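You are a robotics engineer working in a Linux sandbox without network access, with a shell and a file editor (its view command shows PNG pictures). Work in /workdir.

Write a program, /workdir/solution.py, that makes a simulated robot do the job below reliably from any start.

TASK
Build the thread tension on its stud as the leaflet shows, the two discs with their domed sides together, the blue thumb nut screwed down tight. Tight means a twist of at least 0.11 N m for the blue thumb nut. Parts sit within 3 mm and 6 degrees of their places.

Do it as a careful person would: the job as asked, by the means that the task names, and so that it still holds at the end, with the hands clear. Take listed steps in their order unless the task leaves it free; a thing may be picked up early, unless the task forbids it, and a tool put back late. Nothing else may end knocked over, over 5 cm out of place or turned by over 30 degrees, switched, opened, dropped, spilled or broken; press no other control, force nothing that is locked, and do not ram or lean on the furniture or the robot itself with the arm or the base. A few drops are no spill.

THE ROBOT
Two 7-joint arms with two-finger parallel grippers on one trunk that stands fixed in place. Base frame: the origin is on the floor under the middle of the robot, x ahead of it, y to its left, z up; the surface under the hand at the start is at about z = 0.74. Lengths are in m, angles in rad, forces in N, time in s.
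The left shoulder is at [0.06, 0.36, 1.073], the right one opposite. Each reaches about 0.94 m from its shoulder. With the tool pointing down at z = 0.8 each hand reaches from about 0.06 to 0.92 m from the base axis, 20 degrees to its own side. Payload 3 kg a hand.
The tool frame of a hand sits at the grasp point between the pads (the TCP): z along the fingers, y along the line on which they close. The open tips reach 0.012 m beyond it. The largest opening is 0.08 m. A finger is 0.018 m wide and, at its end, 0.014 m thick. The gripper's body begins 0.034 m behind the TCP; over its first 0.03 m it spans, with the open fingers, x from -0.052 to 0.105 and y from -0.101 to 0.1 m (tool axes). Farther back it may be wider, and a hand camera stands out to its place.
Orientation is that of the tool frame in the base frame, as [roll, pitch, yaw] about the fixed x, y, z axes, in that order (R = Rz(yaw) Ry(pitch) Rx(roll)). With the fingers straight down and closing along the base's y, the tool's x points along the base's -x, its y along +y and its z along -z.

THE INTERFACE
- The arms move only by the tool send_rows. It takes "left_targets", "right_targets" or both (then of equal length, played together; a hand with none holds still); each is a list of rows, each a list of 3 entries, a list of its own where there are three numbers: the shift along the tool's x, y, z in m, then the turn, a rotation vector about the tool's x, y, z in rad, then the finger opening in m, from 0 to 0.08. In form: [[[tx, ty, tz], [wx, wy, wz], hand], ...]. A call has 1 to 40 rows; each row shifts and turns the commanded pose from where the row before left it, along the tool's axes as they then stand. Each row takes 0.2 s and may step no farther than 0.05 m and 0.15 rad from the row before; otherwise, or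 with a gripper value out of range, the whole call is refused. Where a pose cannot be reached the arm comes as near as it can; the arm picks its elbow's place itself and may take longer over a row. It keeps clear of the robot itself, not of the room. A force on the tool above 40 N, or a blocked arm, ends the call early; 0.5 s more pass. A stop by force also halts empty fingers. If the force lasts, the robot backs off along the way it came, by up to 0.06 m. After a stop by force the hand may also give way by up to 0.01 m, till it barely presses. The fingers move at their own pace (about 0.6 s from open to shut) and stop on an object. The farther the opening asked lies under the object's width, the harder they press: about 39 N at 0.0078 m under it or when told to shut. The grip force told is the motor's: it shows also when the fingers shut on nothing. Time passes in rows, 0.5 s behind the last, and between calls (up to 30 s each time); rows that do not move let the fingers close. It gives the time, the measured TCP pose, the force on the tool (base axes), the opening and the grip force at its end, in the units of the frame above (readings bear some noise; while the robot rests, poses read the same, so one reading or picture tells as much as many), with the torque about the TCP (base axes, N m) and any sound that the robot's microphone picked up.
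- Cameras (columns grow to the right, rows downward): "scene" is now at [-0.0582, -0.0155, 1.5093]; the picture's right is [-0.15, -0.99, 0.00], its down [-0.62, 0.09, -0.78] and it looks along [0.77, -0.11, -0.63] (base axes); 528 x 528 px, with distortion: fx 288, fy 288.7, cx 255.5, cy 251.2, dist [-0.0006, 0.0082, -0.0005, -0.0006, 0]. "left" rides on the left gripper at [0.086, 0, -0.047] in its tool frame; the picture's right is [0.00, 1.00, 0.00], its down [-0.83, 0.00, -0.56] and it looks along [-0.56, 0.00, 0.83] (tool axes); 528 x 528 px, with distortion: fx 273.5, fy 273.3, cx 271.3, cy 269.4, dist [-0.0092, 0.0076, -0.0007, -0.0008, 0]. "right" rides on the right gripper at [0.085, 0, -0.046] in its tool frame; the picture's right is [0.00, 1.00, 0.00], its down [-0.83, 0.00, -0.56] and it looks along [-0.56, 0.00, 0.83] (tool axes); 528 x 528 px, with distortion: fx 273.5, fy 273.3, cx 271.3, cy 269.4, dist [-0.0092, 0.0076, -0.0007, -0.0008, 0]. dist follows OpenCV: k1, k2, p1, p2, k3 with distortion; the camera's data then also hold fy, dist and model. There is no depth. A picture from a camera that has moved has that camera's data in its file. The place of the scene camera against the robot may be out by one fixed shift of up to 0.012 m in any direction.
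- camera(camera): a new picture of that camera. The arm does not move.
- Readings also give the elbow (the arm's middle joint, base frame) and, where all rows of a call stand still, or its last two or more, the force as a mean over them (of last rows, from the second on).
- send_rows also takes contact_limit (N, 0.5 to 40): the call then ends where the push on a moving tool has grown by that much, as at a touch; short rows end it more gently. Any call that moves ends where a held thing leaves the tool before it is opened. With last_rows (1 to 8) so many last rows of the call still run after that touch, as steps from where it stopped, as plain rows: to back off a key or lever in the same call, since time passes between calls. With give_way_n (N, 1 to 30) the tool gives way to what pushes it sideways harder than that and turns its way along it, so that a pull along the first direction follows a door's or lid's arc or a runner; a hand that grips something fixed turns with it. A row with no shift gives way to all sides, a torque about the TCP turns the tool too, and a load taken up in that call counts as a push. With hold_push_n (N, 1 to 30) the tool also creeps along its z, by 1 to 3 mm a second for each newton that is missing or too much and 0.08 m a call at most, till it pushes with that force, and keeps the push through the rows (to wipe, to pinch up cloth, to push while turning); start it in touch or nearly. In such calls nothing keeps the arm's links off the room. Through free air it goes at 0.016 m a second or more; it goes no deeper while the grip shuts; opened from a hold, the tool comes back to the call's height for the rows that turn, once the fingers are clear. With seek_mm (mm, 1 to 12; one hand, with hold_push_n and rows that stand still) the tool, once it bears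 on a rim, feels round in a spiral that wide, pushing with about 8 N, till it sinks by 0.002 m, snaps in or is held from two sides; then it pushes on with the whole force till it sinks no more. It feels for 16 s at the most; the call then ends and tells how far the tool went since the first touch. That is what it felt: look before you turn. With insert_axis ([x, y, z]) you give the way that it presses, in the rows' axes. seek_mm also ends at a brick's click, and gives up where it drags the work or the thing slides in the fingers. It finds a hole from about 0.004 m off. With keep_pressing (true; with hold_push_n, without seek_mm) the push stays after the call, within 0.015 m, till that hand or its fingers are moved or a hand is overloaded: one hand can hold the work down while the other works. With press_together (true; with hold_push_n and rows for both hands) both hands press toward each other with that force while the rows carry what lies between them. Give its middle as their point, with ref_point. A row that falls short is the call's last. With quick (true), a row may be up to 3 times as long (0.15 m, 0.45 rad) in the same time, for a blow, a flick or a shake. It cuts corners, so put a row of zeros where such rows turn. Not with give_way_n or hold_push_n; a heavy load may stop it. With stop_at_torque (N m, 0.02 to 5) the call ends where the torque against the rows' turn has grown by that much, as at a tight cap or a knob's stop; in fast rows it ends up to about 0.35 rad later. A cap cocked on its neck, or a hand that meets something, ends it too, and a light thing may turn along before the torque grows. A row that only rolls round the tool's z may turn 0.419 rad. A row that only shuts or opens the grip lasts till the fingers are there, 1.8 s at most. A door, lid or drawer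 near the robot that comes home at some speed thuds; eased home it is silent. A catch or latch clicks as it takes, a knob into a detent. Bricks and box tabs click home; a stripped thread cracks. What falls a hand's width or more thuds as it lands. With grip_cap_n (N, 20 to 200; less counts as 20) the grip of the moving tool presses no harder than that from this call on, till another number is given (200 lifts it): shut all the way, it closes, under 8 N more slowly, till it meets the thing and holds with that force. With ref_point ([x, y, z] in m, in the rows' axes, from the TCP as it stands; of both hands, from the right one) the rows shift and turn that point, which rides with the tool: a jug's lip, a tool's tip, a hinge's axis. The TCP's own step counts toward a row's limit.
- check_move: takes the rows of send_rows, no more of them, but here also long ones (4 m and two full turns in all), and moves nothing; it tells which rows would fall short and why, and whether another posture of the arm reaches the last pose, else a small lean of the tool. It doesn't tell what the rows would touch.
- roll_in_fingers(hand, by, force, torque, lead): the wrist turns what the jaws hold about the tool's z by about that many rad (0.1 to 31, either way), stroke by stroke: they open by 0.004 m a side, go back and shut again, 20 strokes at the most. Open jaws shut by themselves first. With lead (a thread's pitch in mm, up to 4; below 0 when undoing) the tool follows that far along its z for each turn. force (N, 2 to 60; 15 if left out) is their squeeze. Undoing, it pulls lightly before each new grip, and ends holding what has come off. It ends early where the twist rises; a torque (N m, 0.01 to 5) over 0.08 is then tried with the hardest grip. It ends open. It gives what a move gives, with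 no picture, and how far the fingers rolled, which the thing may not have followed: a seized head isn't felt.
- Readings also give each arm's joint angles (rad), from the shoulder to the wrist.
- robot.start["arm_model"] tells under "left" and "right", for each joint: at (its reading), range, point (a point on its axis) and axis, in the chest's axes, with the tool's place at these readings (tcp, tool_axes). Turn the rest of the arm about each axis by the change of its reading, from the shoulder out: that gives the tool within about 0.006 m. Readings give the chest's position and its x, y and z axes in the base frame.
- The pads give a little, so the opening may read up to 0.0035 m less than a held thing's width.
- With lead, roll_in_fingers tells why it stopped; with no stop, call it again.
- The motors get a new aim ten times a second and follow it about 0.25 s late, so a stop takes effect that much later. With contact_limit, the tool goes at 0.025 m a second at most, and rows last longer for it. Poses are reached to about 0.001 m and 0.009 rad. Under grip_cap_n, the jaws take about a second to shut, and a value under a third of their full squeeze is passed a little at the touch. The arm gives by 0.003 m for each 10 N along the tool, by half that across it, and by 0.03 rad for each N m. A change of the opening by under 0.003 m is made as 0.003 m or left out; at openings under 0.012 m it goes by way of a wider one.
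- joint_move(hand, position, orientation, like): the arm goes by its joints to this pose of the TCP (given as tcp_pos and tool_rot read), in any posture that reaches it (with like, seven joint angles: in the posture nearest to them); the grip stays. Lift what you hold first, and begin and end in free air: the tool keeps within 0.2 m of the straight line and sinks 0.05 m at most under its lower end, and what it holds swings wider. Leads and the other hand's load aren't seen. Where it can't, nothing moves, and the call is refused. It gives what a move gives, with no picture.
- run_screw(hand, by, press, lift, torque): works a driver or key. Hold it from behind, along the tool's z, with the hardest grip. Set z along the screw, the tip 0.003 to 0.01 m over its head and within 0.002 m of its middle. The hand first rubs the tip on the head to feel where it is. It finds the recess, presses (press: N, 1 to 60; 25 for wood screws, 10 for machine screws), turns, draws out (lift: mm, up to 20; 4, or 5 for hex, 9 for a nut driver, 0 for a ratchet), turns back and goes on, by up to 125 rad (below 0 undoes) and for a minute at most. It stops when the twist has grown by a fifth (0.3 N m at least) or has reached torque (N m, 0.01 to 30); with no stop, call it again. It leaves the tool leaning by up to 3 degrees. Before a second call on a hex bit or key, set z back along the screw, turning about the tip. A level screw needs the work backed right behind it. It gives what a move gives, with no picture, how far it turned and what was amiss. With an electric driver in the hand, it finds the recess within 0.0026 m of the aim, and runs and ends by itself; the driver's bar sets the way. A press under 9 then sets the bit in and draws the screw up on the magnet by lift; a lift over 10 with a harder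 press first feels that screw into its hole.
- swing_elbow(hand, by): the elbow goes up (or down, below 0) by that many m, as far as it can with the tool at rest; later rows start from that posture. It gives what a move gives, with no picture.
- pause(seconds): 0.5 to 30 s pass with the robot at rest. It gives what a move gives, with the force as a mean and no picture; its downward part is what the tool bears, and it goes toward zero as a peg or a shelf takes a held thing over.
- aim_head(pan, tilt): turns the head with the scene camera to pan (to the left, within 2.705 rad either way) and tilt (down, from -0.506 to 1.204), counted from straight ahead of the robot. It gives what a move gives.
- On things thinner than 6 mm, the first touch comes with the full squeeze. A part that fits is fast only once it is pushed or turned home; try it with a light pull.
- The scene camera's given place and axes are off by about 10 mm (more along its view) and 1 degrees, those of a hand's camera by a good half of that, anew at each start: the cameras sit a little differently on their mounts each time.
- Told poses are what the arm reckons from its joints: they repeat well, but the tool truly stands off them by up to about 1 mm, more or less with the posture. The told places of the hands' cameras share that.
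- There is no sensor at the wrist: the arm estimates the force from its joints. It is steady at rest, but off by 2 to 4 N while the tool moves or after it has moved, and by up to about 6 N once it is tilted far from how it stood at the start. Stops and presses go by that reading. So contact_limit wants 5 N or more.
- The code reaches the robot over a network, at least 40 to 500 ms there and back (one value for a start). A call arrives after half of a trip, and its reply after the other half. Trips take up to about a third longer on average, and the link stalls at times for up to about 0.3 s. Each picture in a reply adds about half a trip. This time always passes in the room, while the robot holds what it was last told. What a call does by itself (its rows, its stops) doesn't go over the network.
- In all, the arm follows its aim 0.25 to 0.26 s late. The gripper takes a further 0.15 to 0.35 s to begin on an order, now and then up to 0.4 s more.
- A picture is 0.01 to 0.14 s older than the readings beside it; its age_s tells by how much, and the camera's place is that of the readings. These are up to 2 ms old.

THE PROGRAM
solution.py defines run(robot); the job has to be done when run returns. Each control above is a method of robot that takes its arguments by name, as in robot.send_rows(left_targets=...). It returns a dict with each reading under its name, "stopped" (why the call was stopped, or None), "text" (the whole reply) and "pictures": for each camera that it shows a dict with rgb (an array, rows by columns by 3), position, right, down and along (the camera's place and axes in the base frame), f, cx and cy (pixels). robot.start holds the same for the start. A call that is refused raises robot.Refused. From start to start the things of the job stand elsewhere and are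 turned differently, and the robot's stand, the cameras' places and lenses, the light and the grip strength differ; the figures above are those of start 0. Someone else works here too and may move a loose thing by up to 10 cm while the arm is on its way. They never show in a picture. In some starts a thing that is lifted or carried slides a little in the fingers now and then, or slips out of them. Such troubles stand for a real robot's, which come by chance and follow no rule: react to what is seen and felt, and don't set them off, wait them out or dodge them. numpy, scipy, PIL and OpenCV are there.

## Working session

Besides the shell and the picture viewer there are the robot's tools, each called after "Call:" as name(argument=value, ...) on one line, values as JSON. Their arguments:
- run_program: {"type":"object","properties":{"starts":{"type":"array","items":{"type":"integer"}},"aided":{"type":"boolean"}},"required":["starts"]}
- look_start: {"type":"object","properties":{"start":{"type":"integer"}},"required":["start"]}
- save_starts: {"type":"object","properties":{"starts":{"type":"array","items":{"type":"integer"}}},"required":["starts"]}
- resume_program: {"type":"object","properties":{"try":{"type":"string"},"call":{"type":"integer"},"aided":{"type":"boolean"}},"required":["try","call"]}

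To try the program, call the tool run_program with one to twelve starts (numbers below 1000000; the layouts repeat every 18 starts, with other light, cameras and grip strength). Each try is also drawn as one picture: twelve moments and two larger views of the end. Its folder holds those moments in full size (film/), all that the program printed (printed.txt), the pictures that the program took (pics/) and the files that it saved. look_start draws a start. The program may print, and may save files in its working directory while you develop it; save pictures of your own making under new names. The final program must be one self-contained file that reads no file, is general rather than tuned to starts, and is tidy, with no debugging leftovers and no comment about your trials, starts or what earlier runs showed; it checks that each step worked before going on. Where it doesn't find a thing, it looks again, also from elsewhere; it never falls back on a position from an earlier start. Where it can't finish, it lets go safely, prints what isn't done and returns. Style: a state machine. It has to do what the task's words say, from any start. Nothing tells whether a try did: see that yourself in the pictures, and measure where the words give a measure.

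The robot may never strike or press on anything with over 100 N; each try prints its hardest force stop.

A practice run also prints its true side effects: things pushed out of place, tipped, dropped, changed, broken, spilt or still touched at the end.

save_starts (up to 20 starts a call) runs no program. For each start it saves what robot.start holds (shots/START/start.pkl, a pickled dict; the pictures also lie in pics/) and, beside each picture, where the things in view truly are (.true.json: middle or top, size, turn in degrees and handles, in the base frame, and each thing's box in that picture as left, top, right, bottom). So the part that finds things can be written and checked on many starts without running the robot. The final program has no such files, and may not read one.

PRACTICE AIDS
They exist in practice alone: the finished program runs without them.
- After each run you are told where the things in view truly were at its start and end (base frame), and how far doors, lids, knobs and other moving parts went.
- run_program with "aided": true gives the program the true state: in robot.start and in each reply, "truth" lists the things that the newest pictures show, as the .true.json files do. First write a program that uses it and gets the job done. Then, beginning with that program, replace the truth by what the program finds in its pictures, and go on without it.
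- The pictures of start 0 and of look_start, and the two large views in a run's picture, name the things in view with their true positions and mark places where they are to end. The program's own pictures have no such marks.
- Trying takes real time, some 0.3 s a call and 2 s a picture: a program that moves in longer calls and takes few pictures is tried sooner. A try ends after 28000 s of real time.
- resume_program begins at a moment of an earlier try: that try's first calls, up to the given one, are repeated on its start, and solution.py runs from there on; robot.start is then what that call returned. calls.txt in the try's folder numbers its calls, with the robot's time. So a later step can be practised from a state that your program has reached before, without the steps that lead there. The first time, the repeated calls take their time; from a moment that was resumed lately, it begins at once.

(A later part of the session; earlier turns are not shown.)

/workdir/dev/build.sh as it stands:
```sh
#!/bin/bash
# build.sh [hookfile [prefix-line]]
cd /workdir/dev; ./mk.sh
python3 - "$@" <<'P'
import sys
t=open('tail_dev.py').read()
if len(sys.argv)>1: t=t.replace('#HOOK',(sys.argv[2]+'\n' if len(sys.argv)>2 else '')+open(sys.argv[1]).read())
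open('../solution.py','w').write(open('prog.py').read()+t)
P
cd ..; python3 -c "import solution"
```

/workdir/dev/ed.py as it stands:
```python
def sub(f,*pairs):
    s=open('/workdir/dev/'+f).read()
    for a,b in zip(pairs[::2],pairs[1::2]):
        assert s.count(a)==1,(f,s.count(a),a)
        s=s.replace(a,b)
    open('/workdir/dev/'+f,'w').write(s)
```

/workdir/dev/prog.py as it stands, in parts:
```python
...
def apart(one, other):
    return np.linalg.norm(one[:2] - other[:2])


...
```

```bash
cd /workdir/dev; cat p2_finding.py p3_arm.py
```

```text
# ---------------------------------------------------------------- finding things

def annulus(inner, outer):
    reach = int(outer / MAP_CELL) + 1
    radius = MAP_CELL * np.hypot(*np.mgrid[-reach:reach + 1, -reach:reach + 1])
    return ((radius >= inner) & (radius <= outer)).astype(np.float32)


def mean_over(image, kernel):
    return cv2.filter2D(image, -1, kernel / kernel.sum(), borderType=cv2.BORDER_CONSTANT)


def widened(mask, distance):
    return cv2.distanceTransform((~mask).astype(np.uint8), cv2.DIST_L2, 5) * MAP_CELL <= distance


def narrowed(mask, distance):
    return ~widened(~mask, distance)


def peaks(score, least, most=4):
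    """The cells of the best separate peaks of a map."""
    cells = np.argwhere((score >= least) & (score == ndimage.maximum_filter(score, 21)))
    return sorted(map(tuple, cells), key=lambda cell: -score[cell])[:most]


def posed(points, pose):
    """Points of the base, counted from the foot of its stud, at pose = (place, yaw)."""
    return points @ turn("z", pose[3]).T + pose[:3]


def find_base(view):
    """Pose of the base in one picture and how sure that is."""
    steel, seen = view.from_above("steel", PLATE_Z), view.from_above("seen", PLATE_Z)
    along, across = MAP_CELL * np.mgrid[-48:49, -48:49]
    yaws, scores = np.arange(-np.pi / 2, np.pi / 2, np.pi / 12), []
    for yaw in yaws:
        beyond = np.maximum(np.abs(along * np.cos(yaw) + across * np.sin(yaw)) - 0.03,
                            np.abs(across * np.cos(yaw) - along * np.sin(yaw)) - 0.048)
        inside, around = (beyond < -0.002).astype(np.float32), (np.abs(beyond - 0.01) < 0.004).astype(np.float32)
        scores.append(mean_over(steel, inside) - mean_over(steel + 1 - seen, around))
    best, found = np.max(scores, 0), [(None, 0.0)]
    for cell in peaks(best, 0.3):
        guess = np.r_[map_place(cell), PLATE_Z, yaws[np.argmax([score[cell] for score in scores])]]
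        plate = Outline(view, lambda x: view.pixels(posed(PLATE, x)), hidden=view.hand_mask)
        pose, support = fit([plate], guess, [0.01, 0.01, 1e-4, 0.3])
        found.append((pose, support[0] * best[cell]))
    return surest(found)


def hull_of(cells):
    mask = np.zeros(MAP_SHAPE, np.uint8)
    if len(cells[0]):
        cv2.fillConvexPoly(mask, cv2.convexHull(np.stack(cells[::-1], 1).astype(np.int32)), 1)
    return mask > 0


def find_stud(view, base, bare_from, hidden):
    """The base's pose and the stud's tip in a close picture, and how sure that is. It is bare above bare_from."""
    def outline(points):
        return Outline(view, lambda x: view.pixels(posed(points @ rotvec([x[4], x[5], 0]).T, x)), hidden=hidden)
    outlines = [outline(PLATE), outline(rings(((STUD[0][0], bare_from - PLATE_Z),) + STUD[1:], 20))]
    expected = np.r_[base[:2], PLATE_Z, base[3], 0, 0]
    starts = [expected] + [slide(outlines, expected + [0, 0, 0, yaw, 0, 0], np.eye(6)[:2], 25)[0]
                           for yaw in (0, -0.08, 0.08)]
    x, support = max((fit(outlines, expected, [0.01, 0.01, 0.002, 0.1, 0.008, 0.008], start) for start in starts),
                     key=lambda found: 3 * found[1][0] + found[1][1])
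    return x[:4], posed(rotvec([x[4], x[5], 0]) @ UP * STUD_LENGTH, x), support[0]


def shadow_on_map(view, points, z):
    """The cells at height z that a body fills or hides."""
    return hull_of(map_cell([view.along_sight(point, z) for point in points]))


def base_on_map(view, base, z):
    return shadow_on_map(view, posed(np.vstack([BASE, rings(STUD, 8)]), base), z)


def table_top(view, z):
    """The cells at height z that lie over the table, as far as the picture shows it."""
    return widened(hull_of(np.nonzero(narrowed(view.from_above("table", z) > 0.5, 0.012))), 0.002)


def large_things(view, base, z):
    """Cells taken by something large that is neither table, board nor base: the leaflet above all."""
    other = view.from_above("seen", z) - view.from_above("table", z) - view.from_above("wood", z)
    other = (mean_over(other, annulus(0, 0.004)) > 0.5) & ~widened(base_on_map(view, base, z), 0.004)
    other = narrowed(widened(ndimage.binary_fill_holes(other), 0.006), 0.006)
    return widened(narrowed(other, 0.03), 0.03)


def sightings(view, part, base):
    """Places clear of the base where something of the part's colour and size lies, each with its score."""
    z = PEG_Z + 0.005
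    colour, taken = view.from_above(part.colour, z), base_on_map(view, base, z)
    ground = np.minimum(view.from_above("table", z) + view.from_above("wood", z), 1 - colour)
    ground = np.where(taken | (view.from_above("seen", z) < 1), np.float32(0.5), ground)
    clear = part.radius + part.height / 2 + 0.002
    ring = annulus(clear, clear + 0.006)
    bearing = np.arctan2(*(np.indices(ring.shape) - len(ring) // 2)) // (np.pi / 4) % 8
    around = np.sort([mean_over(ground, ring * (bearing == k)) for k in range(8)], axis=0)
    score = mean_over(colour, annulus(0.25 * part.radius, 0.8 * part.radius)) * around[:4].mean(0)
    score -= 0.2 * (1 - mean_over(colour, annulus(0, part.radius)))
    if part is SPRING:      # grey wire has no colour of its own: the rims of other parts look like it
        for other in (FELT, DOME_UP, BRASS, STOP, NUT):
            score[widened(mean_over(view.from_above(other.colour, z), annulus(0, 0.75 * other.radius)) > 0.7, 0.02)] = 0
    score[taken | large_things(view, base, z) | ~table_top(view, z)] = 0
    return [(view.along_sight(np.r_[map_place(cell), z], PEG_Z + part.height / 2), score[cell])
            for cell in peaks(score, 0.2)]


def part_outlines(view, part, guess, pose_of=lambda x: x):
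    """A part's silhouette and the rings on the side that shows. pose_of gives its pose from the parameters."""
    def outline(profile, lines):
        points = rings(profile)
        return Outline(view, lambda x: view.pixels(part.placed(points, pose_of(x))), lines, view.hand_mask)
    facing = facing_of(view, pose_of(guess))
    creases = part.upper if facing > 0.25 else part.lower if facing < -0.25 else ()
    return [outline(part.profile, silhouette)] + [outline([crease], closed_line) for crease in creases]


def facing_of(view, pose):
    """From 1 where the camera sees a part from straight above it to -1 from straight below."""
    return unit(pose[3:6]) @ unit(view.camera()[1] - pose[:3])


def coil_match(view, pose):
    """How well the picture's grain runs along the coils of a spring in this pose, from 0 to 1."""
    points, axis = SPRING.placed(COILS, pose), unit(pose[3:])
    sight, along = view.camera()[1] - pose[:3], np.cross(axis, points - pose[:3])
    facing = facing_of(view, pose)
    end, mouth = SPRING.on_axis(pose, SPRING.height * (facing > 0)), 0.006 if facing > 0 else 0.01
    through_mouth = points - end - np.outer((points - end) @ axis / (sight @ axis + 1e-9), sight)
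    shown = (np.cross(along, axis) @ sight > -0.002 * axis @ sight) | (np.linalg.norm(through_mouth, axis=1) < mouth)
    pixels = view.pixels(points[shown])
    run = view.pixels(points[shown] + 0.01 * along[shown]) - pixels
    slope = sample(view.slopes, pixels)
    astray = ((slope * run).sum(1) ** 2 / ((run ** 2).sum(1) + 1e-12)).sum() / ((slope ** 2).sum() + 1e-9)
    return ramp(astray, 0.65, 0.18)


def likeness(view, part, pose):
    """How well the part's material fills its silhouette without spilling over it, from 0 to 1."""
    rim, outward, _ = part_outlines(view, part, pose)[0].trace(pose, gap=3)
    if len(rim) < 8:
        return 0.0
    if part.colour == "steel" and np.linalg.norm(pose[:3] - view.tcp) < 0.025:     # there it mirrors the dark hand
        return 1.0
    colour, spokes = view.colours[part.colour], rim - view.pixels(pose[:3])
    inside = np.mean([sample(colour, rim - spokes * depth) for depth in (0.2, 0.3, 0.4, 0.5)])
    spill = sample(colour, rim + 2.5 * outward) - sample(colour, rim + 2.5 * outward + 0.5 * spokes)
    return min(1, 1.5 * inside) * (1 - spill.clip(0).mean()) * (coil_match(view, pose) if part is SPRING else 1)


def search(view, part, guess, span):
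    """The guess, shifted sideways by up to span to where it suits the edges best, and how well it does."""
    reach = span * view.focal[0] / np.linalg.norm(guess[:3] - view.camera()[1])
    across = np.c_[view.camera()[0].T[:2], np.zeros((2, 3))]
    pose, score = slide(part_outlines(view, part, guess), guess, across, int(reach) + 1)
    return pose, score * likeness(view, part, pose)


def sightings_by_shape(view, part, base):
    """Places on and around the base where the part's outline shows, each with its score."""
    grid = [[x, y, 0 if abs(x) < 0.03 and abs(y) < 0.048 else TABLE_Z - PLATE_Z]
            for x in np.linspace(-0.06, 0.06, 6) for y in np.linspace(-0.084, 0.084, 8)]
    found = [search(view, part, part.lying(place, place[2]), 0.013) for place in posed(np.array(grid), base)]
    return [(pose[:3], score) for pose, score in sorted(found, key=lambda entry: -entry[1])[:4] if score > 0.4]


def fit_part(view, part, guess, spread, pose_of=lambda x: x):
    x, support = fit(part_outlines(view, part, guess, pose_of), guess, spread, reaches=(3, 2, 1.5, 1.5))
    return np.r_[x[:3], unit(x[3:])], (support[0] + support.mean()) / 2 * likeness(view, part, pose_of(x))


def locate(view, part, guess, span):
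    """The pose of a part whose height and lean are known, within span of the guess, and how sure that is."""
    place = view.along_sight(search(view, part, guess, span)[0][:3], guess[2])
    return fit_part(view, part, np.r_[place, guess[3:]], [0.01, 0.01, 0.0005] + [1e-4] * 3)


def find_in_hand(view, part, before):
    """The held part's pose in tool axes, and how sure that is. It may have slid or tipped since it stood at before."""
    unmoved = fit_part(view, part, before, [0.0004, 0.0003, 0.0004, 0.02, 0.005, 0.02], view.pose_from_tool)
    if unmoved[1] > 0.9:
        return unmoved
    guesses = [np.r_[before[:3] + [x, 0, z], turn("y", lean) @ before[3:]] for x in (-0.003, 0, 0.003)
               for z in np.arange(-0.006, 0.0065, 0.002) for lean in (-0.25, 0, 0.25)]
    slid = [fit_part(view, part, guess, [0.002, 0.0003, 0.002, 0.15, 0.01, 0.15], view.pose_from_tool)
            for guess in guesses]
    doubt = 0.5 if part is SPRING else 0.87     # among the spring's coils, a wrong outline finds edges too
    return surest([unmoved] + [(pose, sureness * doubt) for pose, sureness in slid])


def crossing(views, points):
    """Where the sight lines to these points, one from each view, come nearest to each other."""
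    places = [view.camera()[1] for view in views]
    squares = [np.eye(3) - np.outer(*[unit(point[:3] - place)] * 2) for point, place in zip(points, places)]
    return np.linalg.solve(sum(squares), sum(square @ place for square, place in zip(squares, places)))


def fit_to_both(views, part, start, spread):
    """A pose fitted to two views, of which the first may be a little off, and how sure that is."""
    start = np.r_[start, 0, 0]
    first = part_outlines(views[0], part, start, lambda x: x[:6] + np.r_[x[6:], 0, 0, 0, 0])
    second = part_outlines(views[1], part, start)
    x, support = fit(first + second, start, list(spread) + [0.0007] * 2)
    pose, colour = np.r_[x[:3], unit(x[3:6])], np.mean([likeness(view, part, x[:6]) for view in views])
    edges = np.mean([0.8 * shares[0] + 0.2 * shares.mean() for shares in np.split(support, [len(first)])])
    return pose, colour * edges * np.exp(-(np.linalg.norm(x[6:]) / 0.006) ** 2)


def axes_leaning(lean, count):
    return rings([(np.sin(lean), np.cos(lean))], count)


def resting_poses(views, part, place, rise, axes):
    """How well the part suits two views, with each of these axes and its middle that far above what bears it."""
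    for view, z, axis in product(views, np.add(LEVELS, rise), axes):
        seen, _ = search(view, part, np.r_[views[0].along_sight(place[:3], z), axis], 1.1 * part.radius)
        start = np.r_[view.along_sight(seen[:3], z), axis]
        pose, sureness = fit_to_both(views, part, start, [0.004, 0.004] + [1e-5] * 4)
        yield np.r_[pose[:2], z, axis], sureness


def leaning_poses(views, part, place):
    """The same for the likeliest poses at any height and lean."""
    axes = [axis for lean in np.arange(0, np.pi if part in (SPRING, NUT) else 1.3, 0.3)
            for axis in axes_leaning(lean, max(1, int(14 * np.sin(lean) ** 0.5)))]
    found = [search(views[0], part, np.r_[views[0].along_sight(place[:3], z), axis], 0.012)
             for z in (0.75, 0.765, 0.785) for axis in axes]
    for guess, _ in sorted(found, key=lambda entry: -entry[1])[:12]:
        middle = crossing(views, [guess, search(views[1], part, guess, 0.012)[0]])
        if TABLE_Z - 0.003 < middle[2] < TIP_Z + 0.015:
            yield fit_to_both(views, part, np.r_[middle, guess[3:]], [0.004] * 3 + [0.2] * 3)


def settled(part, pose):
    """The pose, made level where it is nearly so and nearly at the height of something that could bear it."""
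    z = min(np.add(LEVELS, part.height / 2), key=lambda z: abs(z - pose[2]))
    return np.r_[pose[:2], z, UP * np.sign(pose[5])] if abs(pose[5]) > 0.98 and abs(z - pose[2]) < 0.004 else pose


def hole_rise(view, part, pose):
    """How far a tension disc's hole seems to stand above its rim: some 2 mm more on the domed side than on the back."""
    def light(radius, rise):
        return sample(view.shades, view.pixels(DOME_UP.placed(rings([(radius, DOME_UP.upper[0][1] + rise)]), disc)))[:, 0]
    axis = pose[3:] * np.sign(facing_of(view, pose))
    disc = np.r_[part.on_axis(pose, part.girth) + axis * (DOME_UP.height / 2 - DOME_UP.girth), axis]
    disc, _ = search(view, DOME_UP, disc, 0.003)
    disc, _ = fit(part_outlines(view, DOME_UP, disc)[:1], disc, [0.003, 0.003, 0.001] + [1e-4] * 3, reaches=(3, 2, 1.5))
    return max(np.arange(-0.002, 0.0046, 0.0001),
               key=lambda rise: np.sqrt(abs(light(0.0048, rise) - light(0.0032, rise))).mean())


def shows_other_side(views, part, pose, least_rise):
    """Whether the part is a disc that lies the other way up than its pose says."""
    if part.colour != "steel":
        return False
    dome_on_top = sum((hole_rise(view, part, pose) - least_rise) * facing_of(view, pose) for view in views) > 0
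    return dome_on_top != (part is DOME_UP)


def sits_at(view, part, pose):
    """Whether a close picture shows the part in this pose."""
    seen, sureness = locate(view, part, pose, 0.006)
    play = 0.004 if part is SPRING else 0.0022
    return sureness > 0.55 and apart(seen, pose) < play and not shows_other_side([view], part, seen, 0.0006)


def measure(views, part, place):
    """The pose of a loose part near a place, from two close views, and how sure that is."""
    found = list(resting_poses(views, part, place, part.height / 2, (UP, -UP)[:1 + part.sided]))
    if surest(found)[1] < 0.85:
        if part is SPRING:
            found += resting_poses(views, part, place, 0.009, axes_leaning(1.82, 24))    # on its side
        found += [(settled(part, pose), sureness - 0.08) for pose, sureness in leaning_poses(views, part, place)]
    pose, sureness = surest(found)
    return flipped(pose) if shows_other_side(views, part, pose, -0.0002) else pose, sureness


# ---------------------------------------------------------------- the arms

class Arm:
    """One arm with its hand camera. place and axes follow the commanded pose of the tool."""

    def __init__(self, robot, side):
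        self.robot, self.side, self.reply = robot, side, robot.start
        self.outward = 1 if side == "left" else -1
        self.shoulder = np.array([0.06, 0.36 * self.outward, 1.073])
        self.take_told_pose()
        self.opening = 0.08
        picture = robot.start["pictures"][side]
        told = View(picture)
        self.mount = self.axes.T @ told.told_axes, self.axes.T @ (told.told_place - self.place)
        self.fix, self.fix_support = calibrate_on_pads(View(picture, mount=self.mount, opening=self.width))

    def read(self, name):
        return np.array(self.reply[f"{self.side}_{name}"], float)

    def take_told_pose(self):
        self.place, self.axes = self.read("tcp_pos"), turn("xyz", self.read("tool_rot"))

    @property
    def width(self):
        return float(self.read("width"))

    @property
    def stance(self):
        """The place of the TCP with the hand's yaw and pitch."""
        return np.r_[self.place, np.arctan2(-self.axes[0, 1], self.axes[1, 1]), pitch_to_level(self.axes[2])]

    def on_own_side(self, stance):
        return np.multiply(stance, [1, self.outward, 1, 1, 1])

    def strain(self, stance):
        """How far a stance lies beyond the arm's reach; below 0 within it."""
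        tool_z = hand_axes(*stance[3:])[:, 2]
        wrist = stance[:3] - 0.21 * tool_z - self.shoulder
        along = wrist @ tool_z
        return np.hypot(along, np.linalg.norm(wrist - along * tool_z) - 0.088) - 0.712

    def look(self):
        """A new picture. Its camera data give the tool's pose more steadily than the readings do."""
        view = View(self.robot.camera(camera=self.side)["pictures"][self.side], self.fix, self.mount, self.width)
        self.place, self.axes = view.tcp, view.tool_axes
        return view

    def send(self, rows, **limits):
        """Plays the rows; true if they ran to their end and the tool is where it was sent."""
        for first in range(0, len(rows), 40):
            self.reply = self.robot.send_rows(**{f"{self.side}_targets": rows[first:first + 40]}, **limits)
            if self.reply["stopped"]:
                break
        if self.reply["stopped"] or np.linalg.norm(self.read("tcp_pos") - self.place) > 0.005:
            self.take_told_pose()
            return False
        return True

    def rows_to(self, place, axes=None, stride=0.04, swing=0.14):
        """Rows along a straight line to a pose; place and axes then stand at its end."""
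        twist = np.zeros(3) if axes is None else Rotation.from_matrix(self.axes.T @ axes).as_rotvec()
        count = int(max(np.linalg.norm(place - self.place) / stride, np.linalg.norm(twist) / swing)) + 1
        start, rows = self.place, []
        for k in range(1, count + 1):
            shift = np.round(self.axes.T @ (start + (place - start) * k / count - self.place), 4)
            rows.append([shift.tolist(), (twist / count).tolist(), self.opening])
            self.place, self.axes = self.place + self.axes @ shift, self.axes @ rotvec(twist / count)
        return rows

    def row_to_open(self, opening):
        self.opening = float(opening)
        return [[[0, 0, 0], [0, 0, 0], self.opening]]

    def move(self, place, axes=None, stride=0.03):
        return self.send(self.rows_to(place, axes, stride))

    def feel(self, place, axes=None, touch=8):
        """Moves slowly, and stops where the hand touches something."""
        return self.send(self.rows_to(place, axes, stride=0.004, swing=0.04), contact_limit=touch)

    def grip(self, opening, **limits):
        return self.send(self.row_to_open(opening), **limits)

    def roll(self, by, torque):
        """Screws what is between the fingers down by one stroke; true if the twist rose to the torque."""
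        self.reply = self.robot.roll_in_fingers(hand=self.side, by=by, force=15, torque=torque, lead=1000 * PITCH)
        self.take_told_pose()
        return "torque asked for" in (self.reply["stopped"] or "")
```

```bash
cd /workdir/dev; cat p4_room.py tail_dev.py hook_drop.py; cat seq.py
```

```text
# ---------------------------------------------------------------- room for the hands

def face(x_from, x_to, y_from, y_to, z, gap=0.008):
    """Points that cover a rectangle across the tool's z."""
    x, y = (np.linspace(low, high, int((high - low) / gap) + 2) for low, high in ((x_from, x_to), (y_from, y_to)))
    return np.array([[a, b, z] for a in x for b in y])


TIPS = 0.0123                   # from the TCP to the finger tips
FINGER_POINTS = np.vstack([face(-0.009, 0.009, 0, thickness, z, 0.005)
                           for thickness, z in ((0.014, TIPS), (0.014, 0.003), (0.016, -0.007), (0.027, -0.02))])
HAND_POINTS = np.vstack([face(-0.022, 0.022, -0.101, 0.101, -0.034), face(-0.032, 0.032, -0.101, 0.101, -0.07, 0.02),
                         face(0, 0.106, -0.014, 0.014, -0.045), face(-0.053, 0, -0.018, 0.018, -0.043)]
                        + [face(-0.055, 0.055, -0.055, 0.055, z, 0.03) for z in (-0.1, -0.2)])
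CARRY_Z = TABLE_Z + 0.06        # of the TCP: the fingers pass over the boards and what is on them
LOOK_Z = TIP_Z + 0.032
LEAFLET_SLANT = 0.45            # how far it leans away from the robot for its height


def signed_distance(mask):
    if not mask.any():
        return np.ones(MAP_SHAPE)
    return MAP_CELL * (ndimage.distance_transform_edt(~mask) - ndimage.distance_transform_edt(mask))


def hand_points(stance, opening):
    """Points of the gripper's body and of its fingers in the base frame."""
    axes = hand_axes(*stance[3:])
    return [points @ axes.T + stance[:3] for points in (HAND_POINTS, both_fingers(FINGER_POINTS, opening))]


class Room:
    """What stands on the table: the base with its stack, tall things (the leaflet), the boards and small things."""

    def __init__(self, base):
        self.base, self.stack_top = base, PLATE_Z
        self.tall, self.bare, self.flat, self.pegs = (np.zeros(MAP_SHAPE, bool) for _ in range(4))
        self.to_tall = self.to_boards = self.to_things = None

    def learn_ground(self, views, without=None):
        """Notes where these pictures show bare table or board. The body given as without counts as absent."""
        seen, bare, flat = (np.zeros(MAP_SHAPE, bool) for _ in range(3))
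        for view in views:
            seen |= view.from_above("seen", TABLE_Z) == 1
            bare |= mean_over(view.from_above("table", TABLE_Z), annulus(0, 0.003)) > 0.5
            flat |= mean_over(view.from_above("wood", BOARD_Z), annulus(0, 0.003)) > 0.5
            if without is not None:
                bare |= widened(shadow_on_map(view, without, TABLE_Z), 0.003)
                flat |= widened(shadow_on_map(view, without, BOARD_Z), 0.003)
                seen &= widened(hull_of(map_cell(without)), 0.06)
        self.bare, self.flat = np.where(seen, bare, self.bare), np.where(seen, bare | flat, self.flat)
        self.to_boards = signed_distance(~self.bare)
        self.to_things = signed_distance(~widened(self.flat, 0.002) | self.pegs)

    def learn_peg(self, place):
        """An empty peg has the colour of its board, so it is known only by the part that was on it."""
        self.pegs |= hull_of(map_cell(rings([(0.008, 0)]) + place[:3]))

    def learn_tall_things(self, views):
        self.tall &= ~self.bare
        for view in views:
            patches, count = ndimage.label(large_things(view, self.base, TABLE_Z))
            for cells in (np.nonzero(patches == k + 1) for k in range(count)):
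                if len(cells[0]) * MAP_CELL ** 2 > 0.01:
                    self.tall |= hull_of(cells)
        self.to_tall = signed_distance(self.tall) - 0.004

    def around_base(self, points):
        """For each block of the base and each point: how far beside the block it is, how far above, how far below."""
        blocks = np.array([     # middle, half sizes, corner radius, bottom, top
            (0, 0, 0.03, 0.048, 0.012, PLATE_Z - 0.008, PLATE_Z),           # plate
            (0, 0, 0.023, 0.036, 0, 0, PLATE_Z),                            # body
            (0, 0, 0.012, 0.059, 0, 0, TABLE_Z + 0.005),                    # lugs
            (0.021, -0.03, 0.005, 0.005, 0.005, PLATE_Z, PLATE_Z + 0.011),  # thread guide, at one end or the other
            (-0.021, 0.03, 0.005, 0.005, 0.005, PLATE_Z, PLATE_Z + 0.011),
            (0, 0, 0.017, 0.017, 0.017, 0, min(self.stack_top, PLATE_Z + 0.017)),   # washers and discs on the stud
            (0, 0, 0.01, 0.01, 0.01, 0, self.stack_top),                    # spring
            (0, 0, 0.005, 0.005, 0.005, 0, TIP_Z)])[:, None]                # stud
        local = ((points - self.base[:3]) @ turn("z", self.base[3]))[:, :2]
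        beyond = np.abs(local - blocks[..., :2]) - blocks[..., 2:4] + blocks[..., 4:5]
        beside = np.linalg.norm(np.maximum(beyond, 0), axis=2) + np.minimum(beyond.max(2), 0) - blocks[..., 4]
        return np.stack([beside, points[:, 2] - blocks[..., 6], blocks[..., 5] - points[:, 2]])

    def around_all(self, points):
        """The same for the table, the boards and the small things as well."""
        cells, z, far = map_cell(points), points[:, 2], np.ones(len(points))
        ground = np.array([[-far, self.to_boards[cells], self.to_things[cells]],
                           [z - TABLE_Z, z - BOARD_Z, z - PEG_Z - SPRING.height], [-far] * 3])
        return np.concatenate([self.around_base(points), ground], axis=1)

    def gap_to_base(self, points):
        return self.around_base(points).max(0).min(0)

    def could_hold_loose(self, part, pose):
        """False for a pose on the stud, inside the base, or among the pictures of the leaflet."""
        inside = np.mean(self.gap_to_base(part.placed(rings(part.profile), pose)) < -0.002)
        return apart(pose, self.base) > 0.008 and inside < 0.25 and self.to_tall[map_cell(pose)] > -0.012

    def gap_to_tall(self, stance):
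        body = hand_points(stance, 0)[0]
        body[:, 0] -= LEAFLET_SLANT * (body[:, 2] - TABLE_Z)
        return self.to_tall[map_cell(body)].min()

    def crowding(self, stance, opening):
        """A cost that is nil where the hand is well clear of everything, and grows fast as it comes too near."""
        def intrusion(points, margins):
            return ((np.reshape(margins, (3, 1, 1)) - self.around_all(points)).min(0).max(1).clip(0) ** 2).sum()
        body, fingers = hand_points(stance, opening)
        return (max(0, 0.01 - self.gap_to_tall(stance)) ** 2 / 0.004 + intrusion(body, [0.01] * 3) / 0.004
                + intrusion(fingers, [0.004, 0, 0.004]) / 0.002)

    def safe_height(self, stance, opening):
        """The least height, from that of the stance up, at which the hand and its load pass over everything low."""
        beside, above, _ = self.around_all(np.vstack(hand_points(stance, opening) + hand_points(stance, 0)[1:]))
        return max(CARRY_Z, stance[2] + max(0, 0.007 - above[beside < 0.016].min()))

    def route(self, start, end, opening, stride):
        """Stances that lead from start to end: round tall things, and over low ones."""
        def line(one, other):
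            count = max(np.linalg.norm(other[:3] - one[:3]) / stride, np.linalg.norm(other[3:] - one[3:]) / 0.13)
            return np.linspace(one, other, int(count) + 2)
        way = line(start, end)
        gaps = [self.gap_to_tall(stance) for stance in way]
        if min(gaps) < min(gaps[0], gaps[-1], 0.007) - 0.002:
            corners = [np.r_[min(start[0], end[0]) - 0.1, stance[1:]] for stance in (start, end)]
            way = np.vstack([line(start, corners[0]), line(*corners), line(corners[1], end)])
        heights = [self.safe_height(stance, opening) for stance in way]
        way[:, 2] = np.maximum(heights, ndimage.maximum_filter1d(np.minimum(heights, LOOK_Z), 3))
        return np.vstack([way, end])

    def free_spot(self, arms):
        """A bare place on the table that these arms reach, near the base."""
        places = map_points(TABLE_Z)[::5, ::5].reshape(-1, 3)
        from_base = np.linalg.norm(places[:, :2] - self.base[:2], axis=1)
        merit = np.minimum(self.to_boards[map_cell(places)], 0.07) - 0.02 * from_base
        merit += np.minimum(self.to_tall[map_cell(places)] - 0.14, 0) + np.minimum(from_base - 0.14, 0)
        for arm in arms:
            merit += 2 * np.minimum(0.75 - np.linalg.norm(places[:, :2] - arm.shoulder[:2], axis=1), 0)
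        return places[merit.argmax()]


# ---------------------------------------------------------------- choosing stances

YAWS = np.radians(np.arange(-127.5, 128, 7.5))
PITCHES = np.radians([-45, -35, -24, -12, 0, 12, 24])    # beyond these the gripper or its camera meets the table
HOLD = 0.006                    # from the TCP to the girth of a part in the fingers


def discomfort(room, arm, stance, opening):
    """The cost of a stance for its nearness to things and to the arm's limits."""
    twist = stance[3] - np.arctan2(*(stance[:2] - arm.shoulder[:2])[::-1])
    return (room.crowding(stance, opening) + max(0, arm.strain(stance) + 0.006) ** 2 / 0.004
            + 0.002 * abs(stance[3]) + 0.2 * max(0, abs(twist) - 2.1) ** 2)


def stance_to_look(room, arm, place, earlier):
    """A stance from which the hand's camera has a free sight of a place, other than that of the earlier views."""
    def stance_for(yaw, pitch):
        tool_z = hand_axes(yaw, pitch)[:, 2]
        return np.r_[place + tool_z * (LOOK_Z - place[2]) / tool_z[2], yaw, pitch]

    def cost(stance):
        camera = stance[:3] + hand_axes(*stance[3:]) @ arm.mount[1]
        sight = np.minimum(room.gap_to_base(np.linspace(place, camera, 30)[:12]), 0.02).mean()
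        novelty = min([0.5] + [angle_between(camera - place, view.camera()[1] - place) for view in earlier])
        return discomfort(room, arm, stance, arm.opening) + 0.04 * stance[4] - sight - 0.03 * novelty
    return min((stance_for(yaw, pitch) for yaw in YAWS for pitch in PITCHES[PITCHES >= 0]), key=cost)


def stance_to_grasp(room, arm, part, pose, shunned):
    """A stance in which the fingers stand on either side of a part's girth, square to its axis.

    Where there is no room for that, a spring that lies on its side is taken by its ends.
    """
    axis = pose[3:] if pose[5] > -0.6 else -pose[3:]
    underside = part.placed(rings(part.profile), pose)[:, 2].min()
    floor = max([TABLE_Z] + [level for level in (BOARD_Z, PLATE_Z) if level < underside + 0.004])

    def option(yaw, pitch, shift):
        axes = hand_axes(yaw, pitch)
        girth = (part.on_axis(pose, part.girth) - pose[:3]) @ axes
        place = pose[:3] + axes @ [girth[0] - shift, 0, girth[2] - HOLD]
        kept_back = max(0, floor - place[2] - (FINGER_POINTS @ axes[2]).min()) / np.cos(pitch)
        stance = np.r_[place - axes[:, 2] * kept_back - UP * min(kept_back, 0.0006), yaw, pitch]
        levelling, askew = pitch_to_level(axis @ axes), 0.15 * (axis @ axes[:, 1]) ** 2
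        awkwardness = askew + 0.015 * abs(levelling) + 0.08 * abs(levelling - np.clip(levelling, *PITCHES[[0, -1]]))
        if part is SPRING:
            awkwardness = min(awkwardness, 0.24 - askew + 0.015 * abs(pitch))
        return stance, (discomfort(room, arm, stance, arm.opening) + awkwardness + 0.5 * abs(shift)
                        + 25 * max(0, HOLD + kept_back + 0.0018 - TIPS)
                        + 0.05 * sum(abs(np.sin(yaw - other)) < 0.3 for other in shunned))
    return min((option(yaw, pitch, shift) for yaw in YAWS for pitch in PITCHES for shift in (0, -0.004, 0.004)),
               key=lambda entry: entry[1])[0]


def stance_to_place(room, arm, point, place, pitch):
    """A stance of this pitch that brings a point of the tool to a place."""
    return min((np.r_[place - hand_axes(yaw, pitch) @ point, yaw, pitch] for yaw in YAWS),
               key=lambda stance: discomfort(room, arm, stance, arm.width))


def stroke_at(room, place):
    """The yaws between which an upright hand can turn to and fro at this place."""
    yaws = np.arange(-1.6, 1.61, 0.05)
    gaps = np.array([room.gap_to_tall(np.r_[place, yaw, 0]) for yaw in yaws])
    best = np.argmax(np.minimum(gaps, 0.02) - 0.002 * np.abs(yaws))
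    spans, _ = ndimage.label((gaps > min(0, gaps[best] - 0.012)) & (np.abs(yaws - yaws[best]) < 0.99))
    free = yaws[spans == spans[best]]
    return max(free[-1], yaws[best] + 0.25), min(free[0], yaws[best] - 0.25)


# ================= development tail
import pickle as _pk, time as _tm
np.set_printoptions(precision=4, suppress=True, linewidth=200)
_L = {'views': [], 'truth': {}, 't': 0, 'n': 0}
def _mm(v): return '[' + ' '.join(f'{x*1e3:.1f}' for x in v[:3]) + ''.join(f' {x:.2f}' for x in v[3:]) + ']'
class _Robot:
    def __init__(s, r): s._r = r; s.start = r.start; s.Refused = r.Refused; s.n = 0
    def __getattr__(s, k):
        f = getattr(s._r, k)
        def g(**kw):
            r = f(**kw); s.n += 1; _L['n'] = s.n; _L['t'] = r.get('time', _L['t'])
            if r.get('stopped') or r.get('sound'):
                h = 'left' if 'left_targets' in kw or kw.get('hand') == 'left' else 'right'
                print(f"    #{s.n} t{_L['t']} STOP {(r['stopped'] or '').split(';')[0][:150]} | {r.get('sound','')} z={r.get(h+'_tcp_pos')} w={r.get(h+'_width')}")
            for t in r.get('truth', []) or []:
                if k == 'camera': _L.setdefault('now', []).append(t)
            return r
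        return g
_look = Arm.look
def look(s):
    _L['now'] = []; v = _look(s); j = _L['job']
    _L['views'].append(dict(state=_L['state'], built=j.built, h=s.side, n=_L['n'], fix=s.fix, mount=s.mount, w=v.opening, truth=_L['now'], held=j.held, base=j.room and j.room.base, target=j.target,
        pic=dict(rgb=cv2.imencode('.png', v.rgb)[1], position=v.told_place, right=v.told_axes[:, 0], down=v.told_axes[:, 1], along=v.told_axes[:, 2], f=v.focal[0], fy=v.focal[1], cx=v.centre[0], cy=v.centre[1], dist=v.dist)))
    tr = [(t['centre'], t['tilt']) for t in _L['now'] if j.built < 7 and t['name'][:4] == j.part.name[:4]]
    print(f"  view{len(_L['views'])-1} #{_L['n']} {s.side} {_mm(s.stance)} w{v.opening} truth{tr}")
    return v
Arm.look = look
_send = Arm.send
def send(s, rows, **k):
    want = s.place.copy(); ok = _send(s, rows, **k)
    if not ok and not s.reply['stopped']: print('    SHORT', s.side, _mm(want), _mm(s.stance), s.read('joint angles'))
    return ok
Arm.send = send
def _wrap(name, fmt):
    f = globals()[name]
    def g(*a, **k):
        t = _tm.process_time(); r = f(*a, **k); print('     ', name, fmt(r), f'({_tm.process_time()-t:.1f}s)'); return r
    globals()[name] = g
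for _n in ('locate', 'find_in_hand', 'measure'): _wrap(_n, lambda r: f'{_mm(r[0])} {r[1]:.2f}')
for _n in ('sightings', 'sightings_by_shape'): _wrap(_n, lambda r: ' '.join(f'{_mm(p)}{s:.2f}' for p, s in r))
for _n in ('stance_to_grasp', 'stance_to_place'): _wrap(_n, _mm)
_wrap('find_stud', lambda r: f'{_mm(r[0])} {_mm(r[1])} {r[2]:.2f}')
_wrap('hole_rise', lambda r: f'{r*1e3:.1f}')
_wrap('stroke_at', lambda r: f'{r[0]:.2f} {r[1]:.2f}')
_wrap('calibrate_on_pads', lambda r: f'{r[0]} {r[1]:.2f}')
#HOOK
for _s in State:
    if _s is not State.DONE:
        def _mk(_s, f):
            def g(s):
                _L['job'] = s; _L['state'] = _s.name; _L.setdefault('seq', []).append(_s.name)
                print(f"{_s.name} t{_L['t']} #{_L.get('n')} built{s.built}", '' if s.target is None else _mm(s.target), '' if s.held is None else _mm(s.held)); return f(s)
            return g
        setattr(Job, _s.name.lower(), _mk(_s, getattr(Job, _s.name.lower())))
_run = run
def run(robot):
    import io, contextlib, traceback
    buf = io.StringIO()
    try:
        with contextlib.redirect_stdout(buf): _run(_Robot(robot))
    finally:
        open('log.txt', 'w').write(buf.getvalue())
        for k in range(0, len(_L['views']), 80): _pk.dump(_L['views'][k:k+80], open(f'views{k//80}.pkl', 'wb'))
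        print('\n'.join(l for l in buf.getvalue().splitlines() if l[:3] in ('The', 'Not', 'Can') and 'is in place' not in l), 'built', _L['job'].built,
              ' '.join(f"{n[:4]}{_L['seq'].count(n)}" for n in ('SURVEY', 'MEASURE', 'GRASP', 'LAY_DOWN', 'TURN_OVER', 'THREAD', 'SCREW')))
import random as _rnd
_travel = Job.travel
def travel(s, arm, stance):
    done = _L.setdefault('dropped', [])
    if _L['state'] != 'CARRY' or done.count(s.built) >= _DROPS[s.built]: return _travel(s, arm, stance)
    done.append(s.built); _rnd.seed(int(s.room.base[0] * 1e6) + len(done))
    way = s.room.route(arm.stance, stance, arm.width, 0.02)
    k = _rnd.randrange(max(0, len(way) - 14), len(way))
    arm.send([row for step in way[:k] for row in arm.rows_to(step[:3], hand_axes(*step[3:]))] + arm.row_to_open(s.open_width)[:0]
             + [row for step in list(way[k:k + 3]) + [way[k:k + 3][-1]] * 3 for row in arm.rows_to(step[:3], hand_axes(*step[3:]))])
    arm.move(arm.place + UP * 0.02); arm.grip(0); print('    STAGED', _mm(arm.stance))
    return False
Job.travel = travel
import re,glob,sys
for f in sorted(glob.glob(f'/workdir/runs/{sys.argv[1]}*/log.txt')):
    out=[];b=None
    for l in open(f):
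        m=re.match(r'([A-Z_]+) t\S+ #(\d+) built(\d)',l)
        if 'STAGED' in l: out.append('*')
        if m:
            if m[3]!=b: b=m[3]; out.append(f' [{b}#{m[2]}]')
            out.append({'SURVEY':'S','INSPECT':'i','CHOOSE':'','MEASURE':'m','GRASP':'g','CHECK_HOLD':'h','TURN_OVER':'O','LAY_DOWN':'L','CARRY':'c','ALIGN':'','THREAD':'t','SCREW':'W','WITHDRAW':'.'}.get(m[1],m[1][:3])+(m[2] if m[1] in('SURVEY','TURN_OVER','LAY_DOWN') else ''))
    print(f.split('/')[-2][9:],re.sub(r' \[\d#\d+\](S0i)?mghcti(Wi)?(?= )','',''.join(out)))
```

```bash
cd /workdir/dev; python3 - <<'P'
from ed import sub
sub('p2_finding.py', "return sureness > 0.55 and apart(seen, pose) < play", "return sureness > 0.45 and apart(seen, pose) < play")
P
./build.sh; cp prog.py prog_024.py
```

```text
(no output)
```

Call:
run_program(starts=[62,63,64,65,66,67,68,69,70,71], aided=true)

```text
start 62: the program ran to its end; ended at 629 s after 364 calls; force stops 0; side effects: none; picture: runs/024_start62/film.png
truly, at the start (base frame, m): red felt washer middle [0.71, -0.009, 0.764], turned -60.0 degrees; tension disc middle [0.636, 0.397, 0.764], turned -55.0 degrees; tension disc middle [0.743, -0.066, 0.764], turned -60.0 degrees; brass release washer middle [0.711, 0.289, 0.764], turned -55.0 degrees; cone spring middle [0.599, 0.452, 0.771], turned -55.0 degrees; black stop washer middle [0.677, 0.048, 0.764], turned -60.0 degrees; blue thumb nut middle [0.674, 0.343, 0.768], turned -55.0 degrees; short peg board middle [0.71, -0.009, 0.753], turned -60.0 degrees; long peg board middle [0.655, 0.37, 0.753], turned -55.0 degrees
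truly, at the end (base frame, m): tension disc middle [0.75, 0.158, 0.784], turned -47.0 degrees; tension disc middle [0.75, 0.158, 0.789], turned -42.0 degrees; brass release washer middle [0.749, 0.159, 0.793], turned -8.0 degrees; cone spring middle [0.75, 0.158, 0.804], turned -64.0 degrees; black stop washer middle [0.75, 0.158, 0.814], turned -61.0 degrees; blue thumb nut middle [0.75, 0.158, 0.822], turned -64.0 degrees; long peg board middle [0.655, 0.37, 0.753], turned -55.0 degrees
The brass release washer has left the fingers; looking for it. built 7 SURV2 MEAS10 GRAS10 LAY_2 TURN0 THRE21 SCRE1

start 63: the program ran to its end; ended at 522 s after 247 calls; force stops 0; side effects: none; picture: runs/024_start63/film.png
truly, at the start (base frame, m): red felt washer middle [0.695, -0.13, 0.764], turned -99.0 degrees; tension disc middle [0.652, 0.22, 0.764], turned -100.0 degrees; tension disc middle [0.684, -0.195, 0.764], turned -99.0 degrees; brass release washer middle [0.628, 0.09, 0.764], turned -100.0 degrees; cone spring middle [0.664, 0.285, 0.771], turned -100.0 degrees; black stop washer middle [0.705, -0.065, 0.764], turned -99.0 degrees; blue thumb nut middle [0.64, 0.155, 0.768], turned -100.0 degrees; long peg board middle [0.646, 0.187, 0.753], turned -100.0 degrees; short peg board middle [0.695, -0.13, 0.753], turned -99.0 degrees; leaflet middle [0.899, 0.181, 0.873], turned -77.0 degrees
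truly, at the end (base frame, m): tension disc middle [0.725, 0.085, 0.784], turned -102.0 degrees; tension disc middle [0.726, 0.085, 0.789], turned -177.0 degrees; brass release washer middle [0.725, 0.084, 0.793], turned -102.0 degrees; cone spring middle [0.725, 0.086, 0.804], turned -102.0 degrees; black stop washer middle [0.725, 0.085, 0.814], turned -101.0 degrees; blue thumb nut middle [0.725, 0.084, 0.822], turned -113.0 degrees
The tension disc, dome down has left the fingers; looking for it. built 7 SURV2 MEAS10 GRAS9 LAY_2 TURN0 THRE7 SCRE1

start 64: the program ran to its end; ended at 598 s after 282 calls; force stops 0; side effects: none; picture: runs/024_start64/film.png
truly, at the start (base frame, m): red felt washer middle [0.792, -0.057, 0.764], turned -99.0 degrees; tension disc middle [0.748, 0.444, 0.764], turned -76.0 degrees; tension disc middle [0.782, -0.123, 0.764], turned -99.0 degrees; brass release washer middle [0.779, 0.316, 0.764], turned -76.0 degrees; cone spring middle [0.732, 0.509, 0.771], turned -76.0 degrees; black stop washer middle [0.802, 0.008, 0.764], turned -99.0 degrees; blue thumb nut middle [0.764, 0.38, 0.768], turned -76.0 degrees; long peg board middle [0.756, 0.412, 0.753], turned -76.0 degrees; short peg board middle [0.792, -0.057, 0.753], turned -99.0 degrees
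truly, at the end (base frame, m): tension disc middle [0.798, 0.14, 0.784], turned -75.0 degrees; tension disc middle [0.798, 0.14, 0.789], turned -100.0 degrees; brass release washer middle [0.798, 0.14, 0.793], turned -43.0 degrees; cone spring middle [0.797, 0.14, 0.804], turned -76.0 degrees; black stop washer middle [0.797, 0.14, 0.814], turned -99.0 degrees; blue thumb nut middle [0.797, 0.14, 0.822], turned -91.0 degrees
 built 7 SURV1 MEAS10 GRAS9 LAY_2 TURN0 THRE12 SCRE1

start 65: the program ran to its end; ended at 533 s after 223 calls; force stops 0; side effects: none; picture: runs/024_start65/film.png
truly, at the start (base frame, m): red felt washer middle [0.579, -0.275, 0.764], turned -93.0 degrees; tension disc middle [0.504, 0.116, 0.764], turned -63.0 degrees; tension disc middle [0.576, -0.341, 0.764], turned -93.0 degrees; brass release washer middle [0.564, -0.002, 0.764], turned -63.0 degrees; cone spring middle [0.474, 0.175, 0.771], turned -63.0 degrees; black stop washer middle [0.582, -0.209, 0.764], turned -93.0 degrees; blue thumb nut middle [0.534, 0.057, 0.768], turned -63.0 degrees; short peg board middle [0.579, -0.275, 0.753], turned -93.0 degrees; long peg board middle [0.519, 0.086, 0.753], turned -63.0 degrees; leaflet middle [0.814, -0.037, 0.873], turned -103.0 degrees
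truly, at the end (base frame, m): tension disc middle [0.626, -0.072, 0.784], turned -63.0 degrees; brass release washer middle [0.626, -0.072, 0.793], turned -42.0 degrees; cone spring middle [0.626, -0.072, 0.804], turned -64.0 degrees; blue thumb nut middle [0.626, -0.072, 0.822], turned -74.0 degrees; short peg board middle [0.579, -0.275, 0.753], turned -93.0 degrees
 built 7 SURV1 MEAS8 GRAS7 LAY_0 TURN0 THRE7 SCRE1

start 66: the program ran to its end; ended at 523 s after 234 calls; force stops 0; side effects: none; picture: runs/024_start66/film.png
truly, at the start (base frame, m): red felt washer middle [0.719, -0.017, 0.764], turned -85.0 degrees; tension disc middle [0.64, 0.449, 0.764], turned -113.0 degrees; tension disc middle [0.724, -0.083, 0.764], turned -85.0 degrees; brass release washer middle [0.589, 0.327, 0.764], turned -113.0 degrees; cone spring middle [0.666, 0.509, 0.771], turned -113.0 degrees; black stop washer middle [0.713, 0.049, 0.764], turned -85.0 degrees; blue thumb nut middle [0.615, 0.388, 0.768], turned -113.0 degrees; long peg board middle [0.627, 0.418, 0.753], turned -113.0 degrees; short peg board middle [0.719, -0.017, 0.753], turned -85.0 degrees
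truly, at the end (base frame, m): tension disc middle [0.616, 0.138, 0.784], turned -112.0 degrees; tension disc middle [0.616, 0.138, 0.789], turned -71.0 degrees; brass release washer middle [0.616, 0.138, 0.793], turned -113.0 degrees; cone spring middle [0.617, 0.138, 0.804], turned -106.0 degrees; black stop washer middle [0.616, 0.138, 0.814], turned -86.0 degrees; blue thumb nut middle [0.616, 0.138, 0.822], turned -126.0 degrees; long peg board middle [0.627, 0.418, 0.753], turned -113.0 degrees
The tension disc, dome down has left the fingers; looking for it. built 7 SURV2 MEAS9 GRAS8 LAY_0 TURN0 THRE7 SCRE1

start 67: the program ran to its end; ended at 514 s after 214 calls; force stops 0; side effects: none; picture: runs/024_start67/film.png
truly, at the start (base frame, m): red felt washer middle [0.656, -0.157, 0.764], turned -92.0 degrees; tension disc middle [0.594, 0.198, 0.764], turned -97.0 degrees; tension disc middle [0.654, -0.223, 0.764], turned -92.0 degrees; brass release washer middle [0.579, 0.067, 0.764], turned -97.0 degrees; cone spring middle [0.602, 0.264, 0.771], turned -97.0 degrees; black stop washer middle [0.659, -0.091, 0.764], turned -92.0 degrees; blue thumb nut middle [0.587, 0.132, 0.768], turned -97.0 degrees; long peg board middle [0.59, 0.165, 0.753], turned -97.0 degrees; short peg board middle [0.656, -0.157, 0.753], turned -92.0 degrees; leaflet middle [0.892, 0.004, 0.873], turned -83.0 degrees
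truly, at the end (base frame, m): tension disc middle [0.72, 0.014, 0.784], turned -97.0 degrees; tension disc middle [0.72, 0.014, 0.789], turned -92.0 degrees; brass release washer middle [0.72, 0.014, 0.793], turned -102.0 degrees; cone spring middle [0.721, 0.013, 0.804], turned -108.0 degrees; black stop washer middle [0.721, 0.014, 0.814], turned -105.0 degrees; blue thumb nut middle [0.72, 0.014, 0.822], turned -107.0 degrees
 built 7 SURV1 MEAS8 GRAS7 LAY_0 TURN0 THRE7 SCRE1

start 68: the program ran to its end; ended at 598 s after 268 calls; force stops 0; side effects: none; picture: runs/024_start68/film.png
truly, at the start (base frame, m): red felt washer middle [0.679, -0.135, 0.764], turned -110.0 degrees; tension disc middle [0.614, 0.293, 0.764], turned -78.0 degrees; tension disc middle [0.656, -0.196, 0.764], turned -110.0 degrees; brass release washer middle [0.642, 0.163, 0.764], turned -78.0 degrees; cone spring middle [0.601, 0.357, 0.771], turned -78.0 degrees; black stop washer middle [0.702, -0.073, 0.764], turned -110.0 degrees; blue thumb nut middle [0.628, 0.228, 0.768], turned -78.0 degrees; long peg board middle [0.621, 0.26, 0.753], turned -78.0 degrees; short peg board middle [0.679, -0.135, 0.753], turned -110.0 degrees
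truly, at the end (base frame, m): tension disc middle [0.733, 0.042, 0.784], turned -77.0 degrees; tension disc middle [0.733, 0.042, 0.789], turned -108.0 degrees; brass release washer middle [0.733, 0.042, 0.793], turned -43.0 degrees; cone spring middle [0.734, 0.043, 0.804], turned -75.0 degrees; black stop washer middle [0.733, 0.042, 0.814], turned -118.0 degrees; blue thumb nut middle [0.733, 0.042, 0.822], turned -91.0 degrees; long peg board middle [0.621, 0.26, 0.753], turned -78.0 degrees
 built 7 SURV3 MEAS14 GRAS8 LAY_0 TURN0 THRE8 SCRE1

start 69: the program ran to its end; ended at 468 s after 212 calls; force stops 0; side effects: none; picture: runs/024_start69/film.png
truly, at the start (base frame, m): red felt washer middle [0.695, -0.26, 0.764], turned -100.0 degrees; tension disc middle [0.684, 0.19, 0.764], turned -104.0 degrees; tension disc middle [0.684, -0.325, 0.764], turned -100.0 degrees; brass release washer middle [0.652, 0.062, 0.764], turned -104.0 degrees; cone spring middle [0.701, 0.254, 0.771], turned -104.0 degrees; black stop washer middle [0.706, -0.195, 0.764], turned -100.0 degrees; blue thumb nut middle [0.668, 0.126, 0.768], turned -104.0 degrees; short peg board middle [0.695, -0.26, 0.753], turned -100.0 degrees; long peg board middle [0.676, 0.158, 0.753], turned -104.0 degrees
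truly, at the end (base frame, m): red felt washer middle [0.725, -0.043, 0.78], turned -100.0 degrees; tension disc middle [0.725, -0.043, 0.784], turned -104.0 degrees; tension disc middle [0.725, -0.043, 0.789], turned -114.0 degrees; brass release washer middle [0.724, -0.043, 0.793], turned -104.0 degrees; cone spring middle [0.725, -0.043, 0.804], turned -104.0 degrees; black stop washer middle [0.725, -0.043, 0.814], turned -101.0 degrees; blue thumb nut middle [0.725, -0.043, 0.822], turned -118.0 degrees
 built 7 SURV1 MEAS8 GRAS7 LAY_0 TURN0 THRE7 SCRE1

start 70: the program ran to its end; ended at 440 s after 198 calls; force stops 0; side effects: none; picture: runs/024_start70/film.png
truly, at the start (base frame, m): red felt washer middle [0.566, -0.251, 0.764], turned -100.0 degrees; tension disc middle [0.511, 0.113, 0.764], turned -106.0 degrees; tension disc middle [0.555, -0.316, 0.764], turned -100.0 degrees; brass release washer middle [0.474, -0.014, 0.764], turned -106.0 degrees; cone spring middle [0.53, 0.176, 0.771], turned -106.0 degrees; black stop washer middle [0.577, -0.186, 0.764], turned -100.0 degrees; blue thumb nut middle [0.493, 0.049, 0.768], turned -106.0 degrees; long peg board middle [0.502, 0.081, 0.753], turned -106.0 degrees; leaflet middle [0.834, -0.119, 0.873], turned -74.0 degrees; short peg board middle [0.566, -0.251, 0.753], turned -100.0 degrees
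truly, at the end (base frame, m): red felt washer middle [0.611, -0.088, 0.78], turned -116.0 degrees; tension disc middle [0.611, -0.088, 0.784], turned -106.0 degrees; tension disc middle [0.611, -0.087, 0.789], turned -101.0 degrees; brass release washer middle [0.611, -0.087, 0.793], turned -106.0 degrees; cone spring middle [0.61, -0.087, 0.804], turned -107.0 degrees; blue thumb nut middle [0.611, -0.088, 0.822], turned -119.0 degrees; short peg board middle [0.566, -0.251, 0.753], turned -100.0 degrees
 built 7 SURV1 MEAS8 GRAS7 LAY_0 TURN0 THRE7 SCRE1

start 71: the program ran to its end; ended at 948 s after 401 calls; force stops 0; side effects: none; picture: runs/024_start71/film.png
truly, at the start (base frame, m): red felt washer middle [0.7, -0.254, 0.764], turned -61.0 degrees; tension disc middle [0.714, 0.112, 0.764], turned -78.0 degrees; tension disc middle [0.732, -0.312, 0.764], turned -61.0 degrees; brass release washer middle [0.741, -0.018, 0.764], turned -78.0 degrees; cone spring middle [0.701, 0.176, 0.771], turned -78.0 degrees; black stop washer middle [0.668, -0.196, 0.764], turned -61.0 degrees; blue thumb nut middle [0.727, 0.047, 0.768], turned -78.0 degrees; short peg board middle [0.7, -0.254, 0.753], turned -61.0 degrees; long peg board middle [0.721, 0.079, 0.753], turned -78.0 degrees
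truly, at the end (base frame, m): red felt washer middle [0.78, -0.11, 0.78], turned -61.0 degrees; tension disc middle [0.78, -0.11, 0.784], turned 99.0 degrees; tension disc middle [0.78, -0.109, 0.789], turned -31.0 degrees; brass release washer middle [0.78, -0.11, 0.793], turned -43.0 degrees; cone spring middle [0.71, 0.182, 0.771], turned -51.0 degrees; black stop washer middle [0.668, -0.196, 0.764], turned -61.0 degrees; blue thumb nut middle [0.729, 0.051, 0.768], turned -80.0 degrees
Cannot get the cone spring into its place.
Not done: cone spring; black stop washer; blue thumb nut built 4 SURV6 MEAS41 GRAS15 LAY_1 TURN1 THRE4 SCRE0
```

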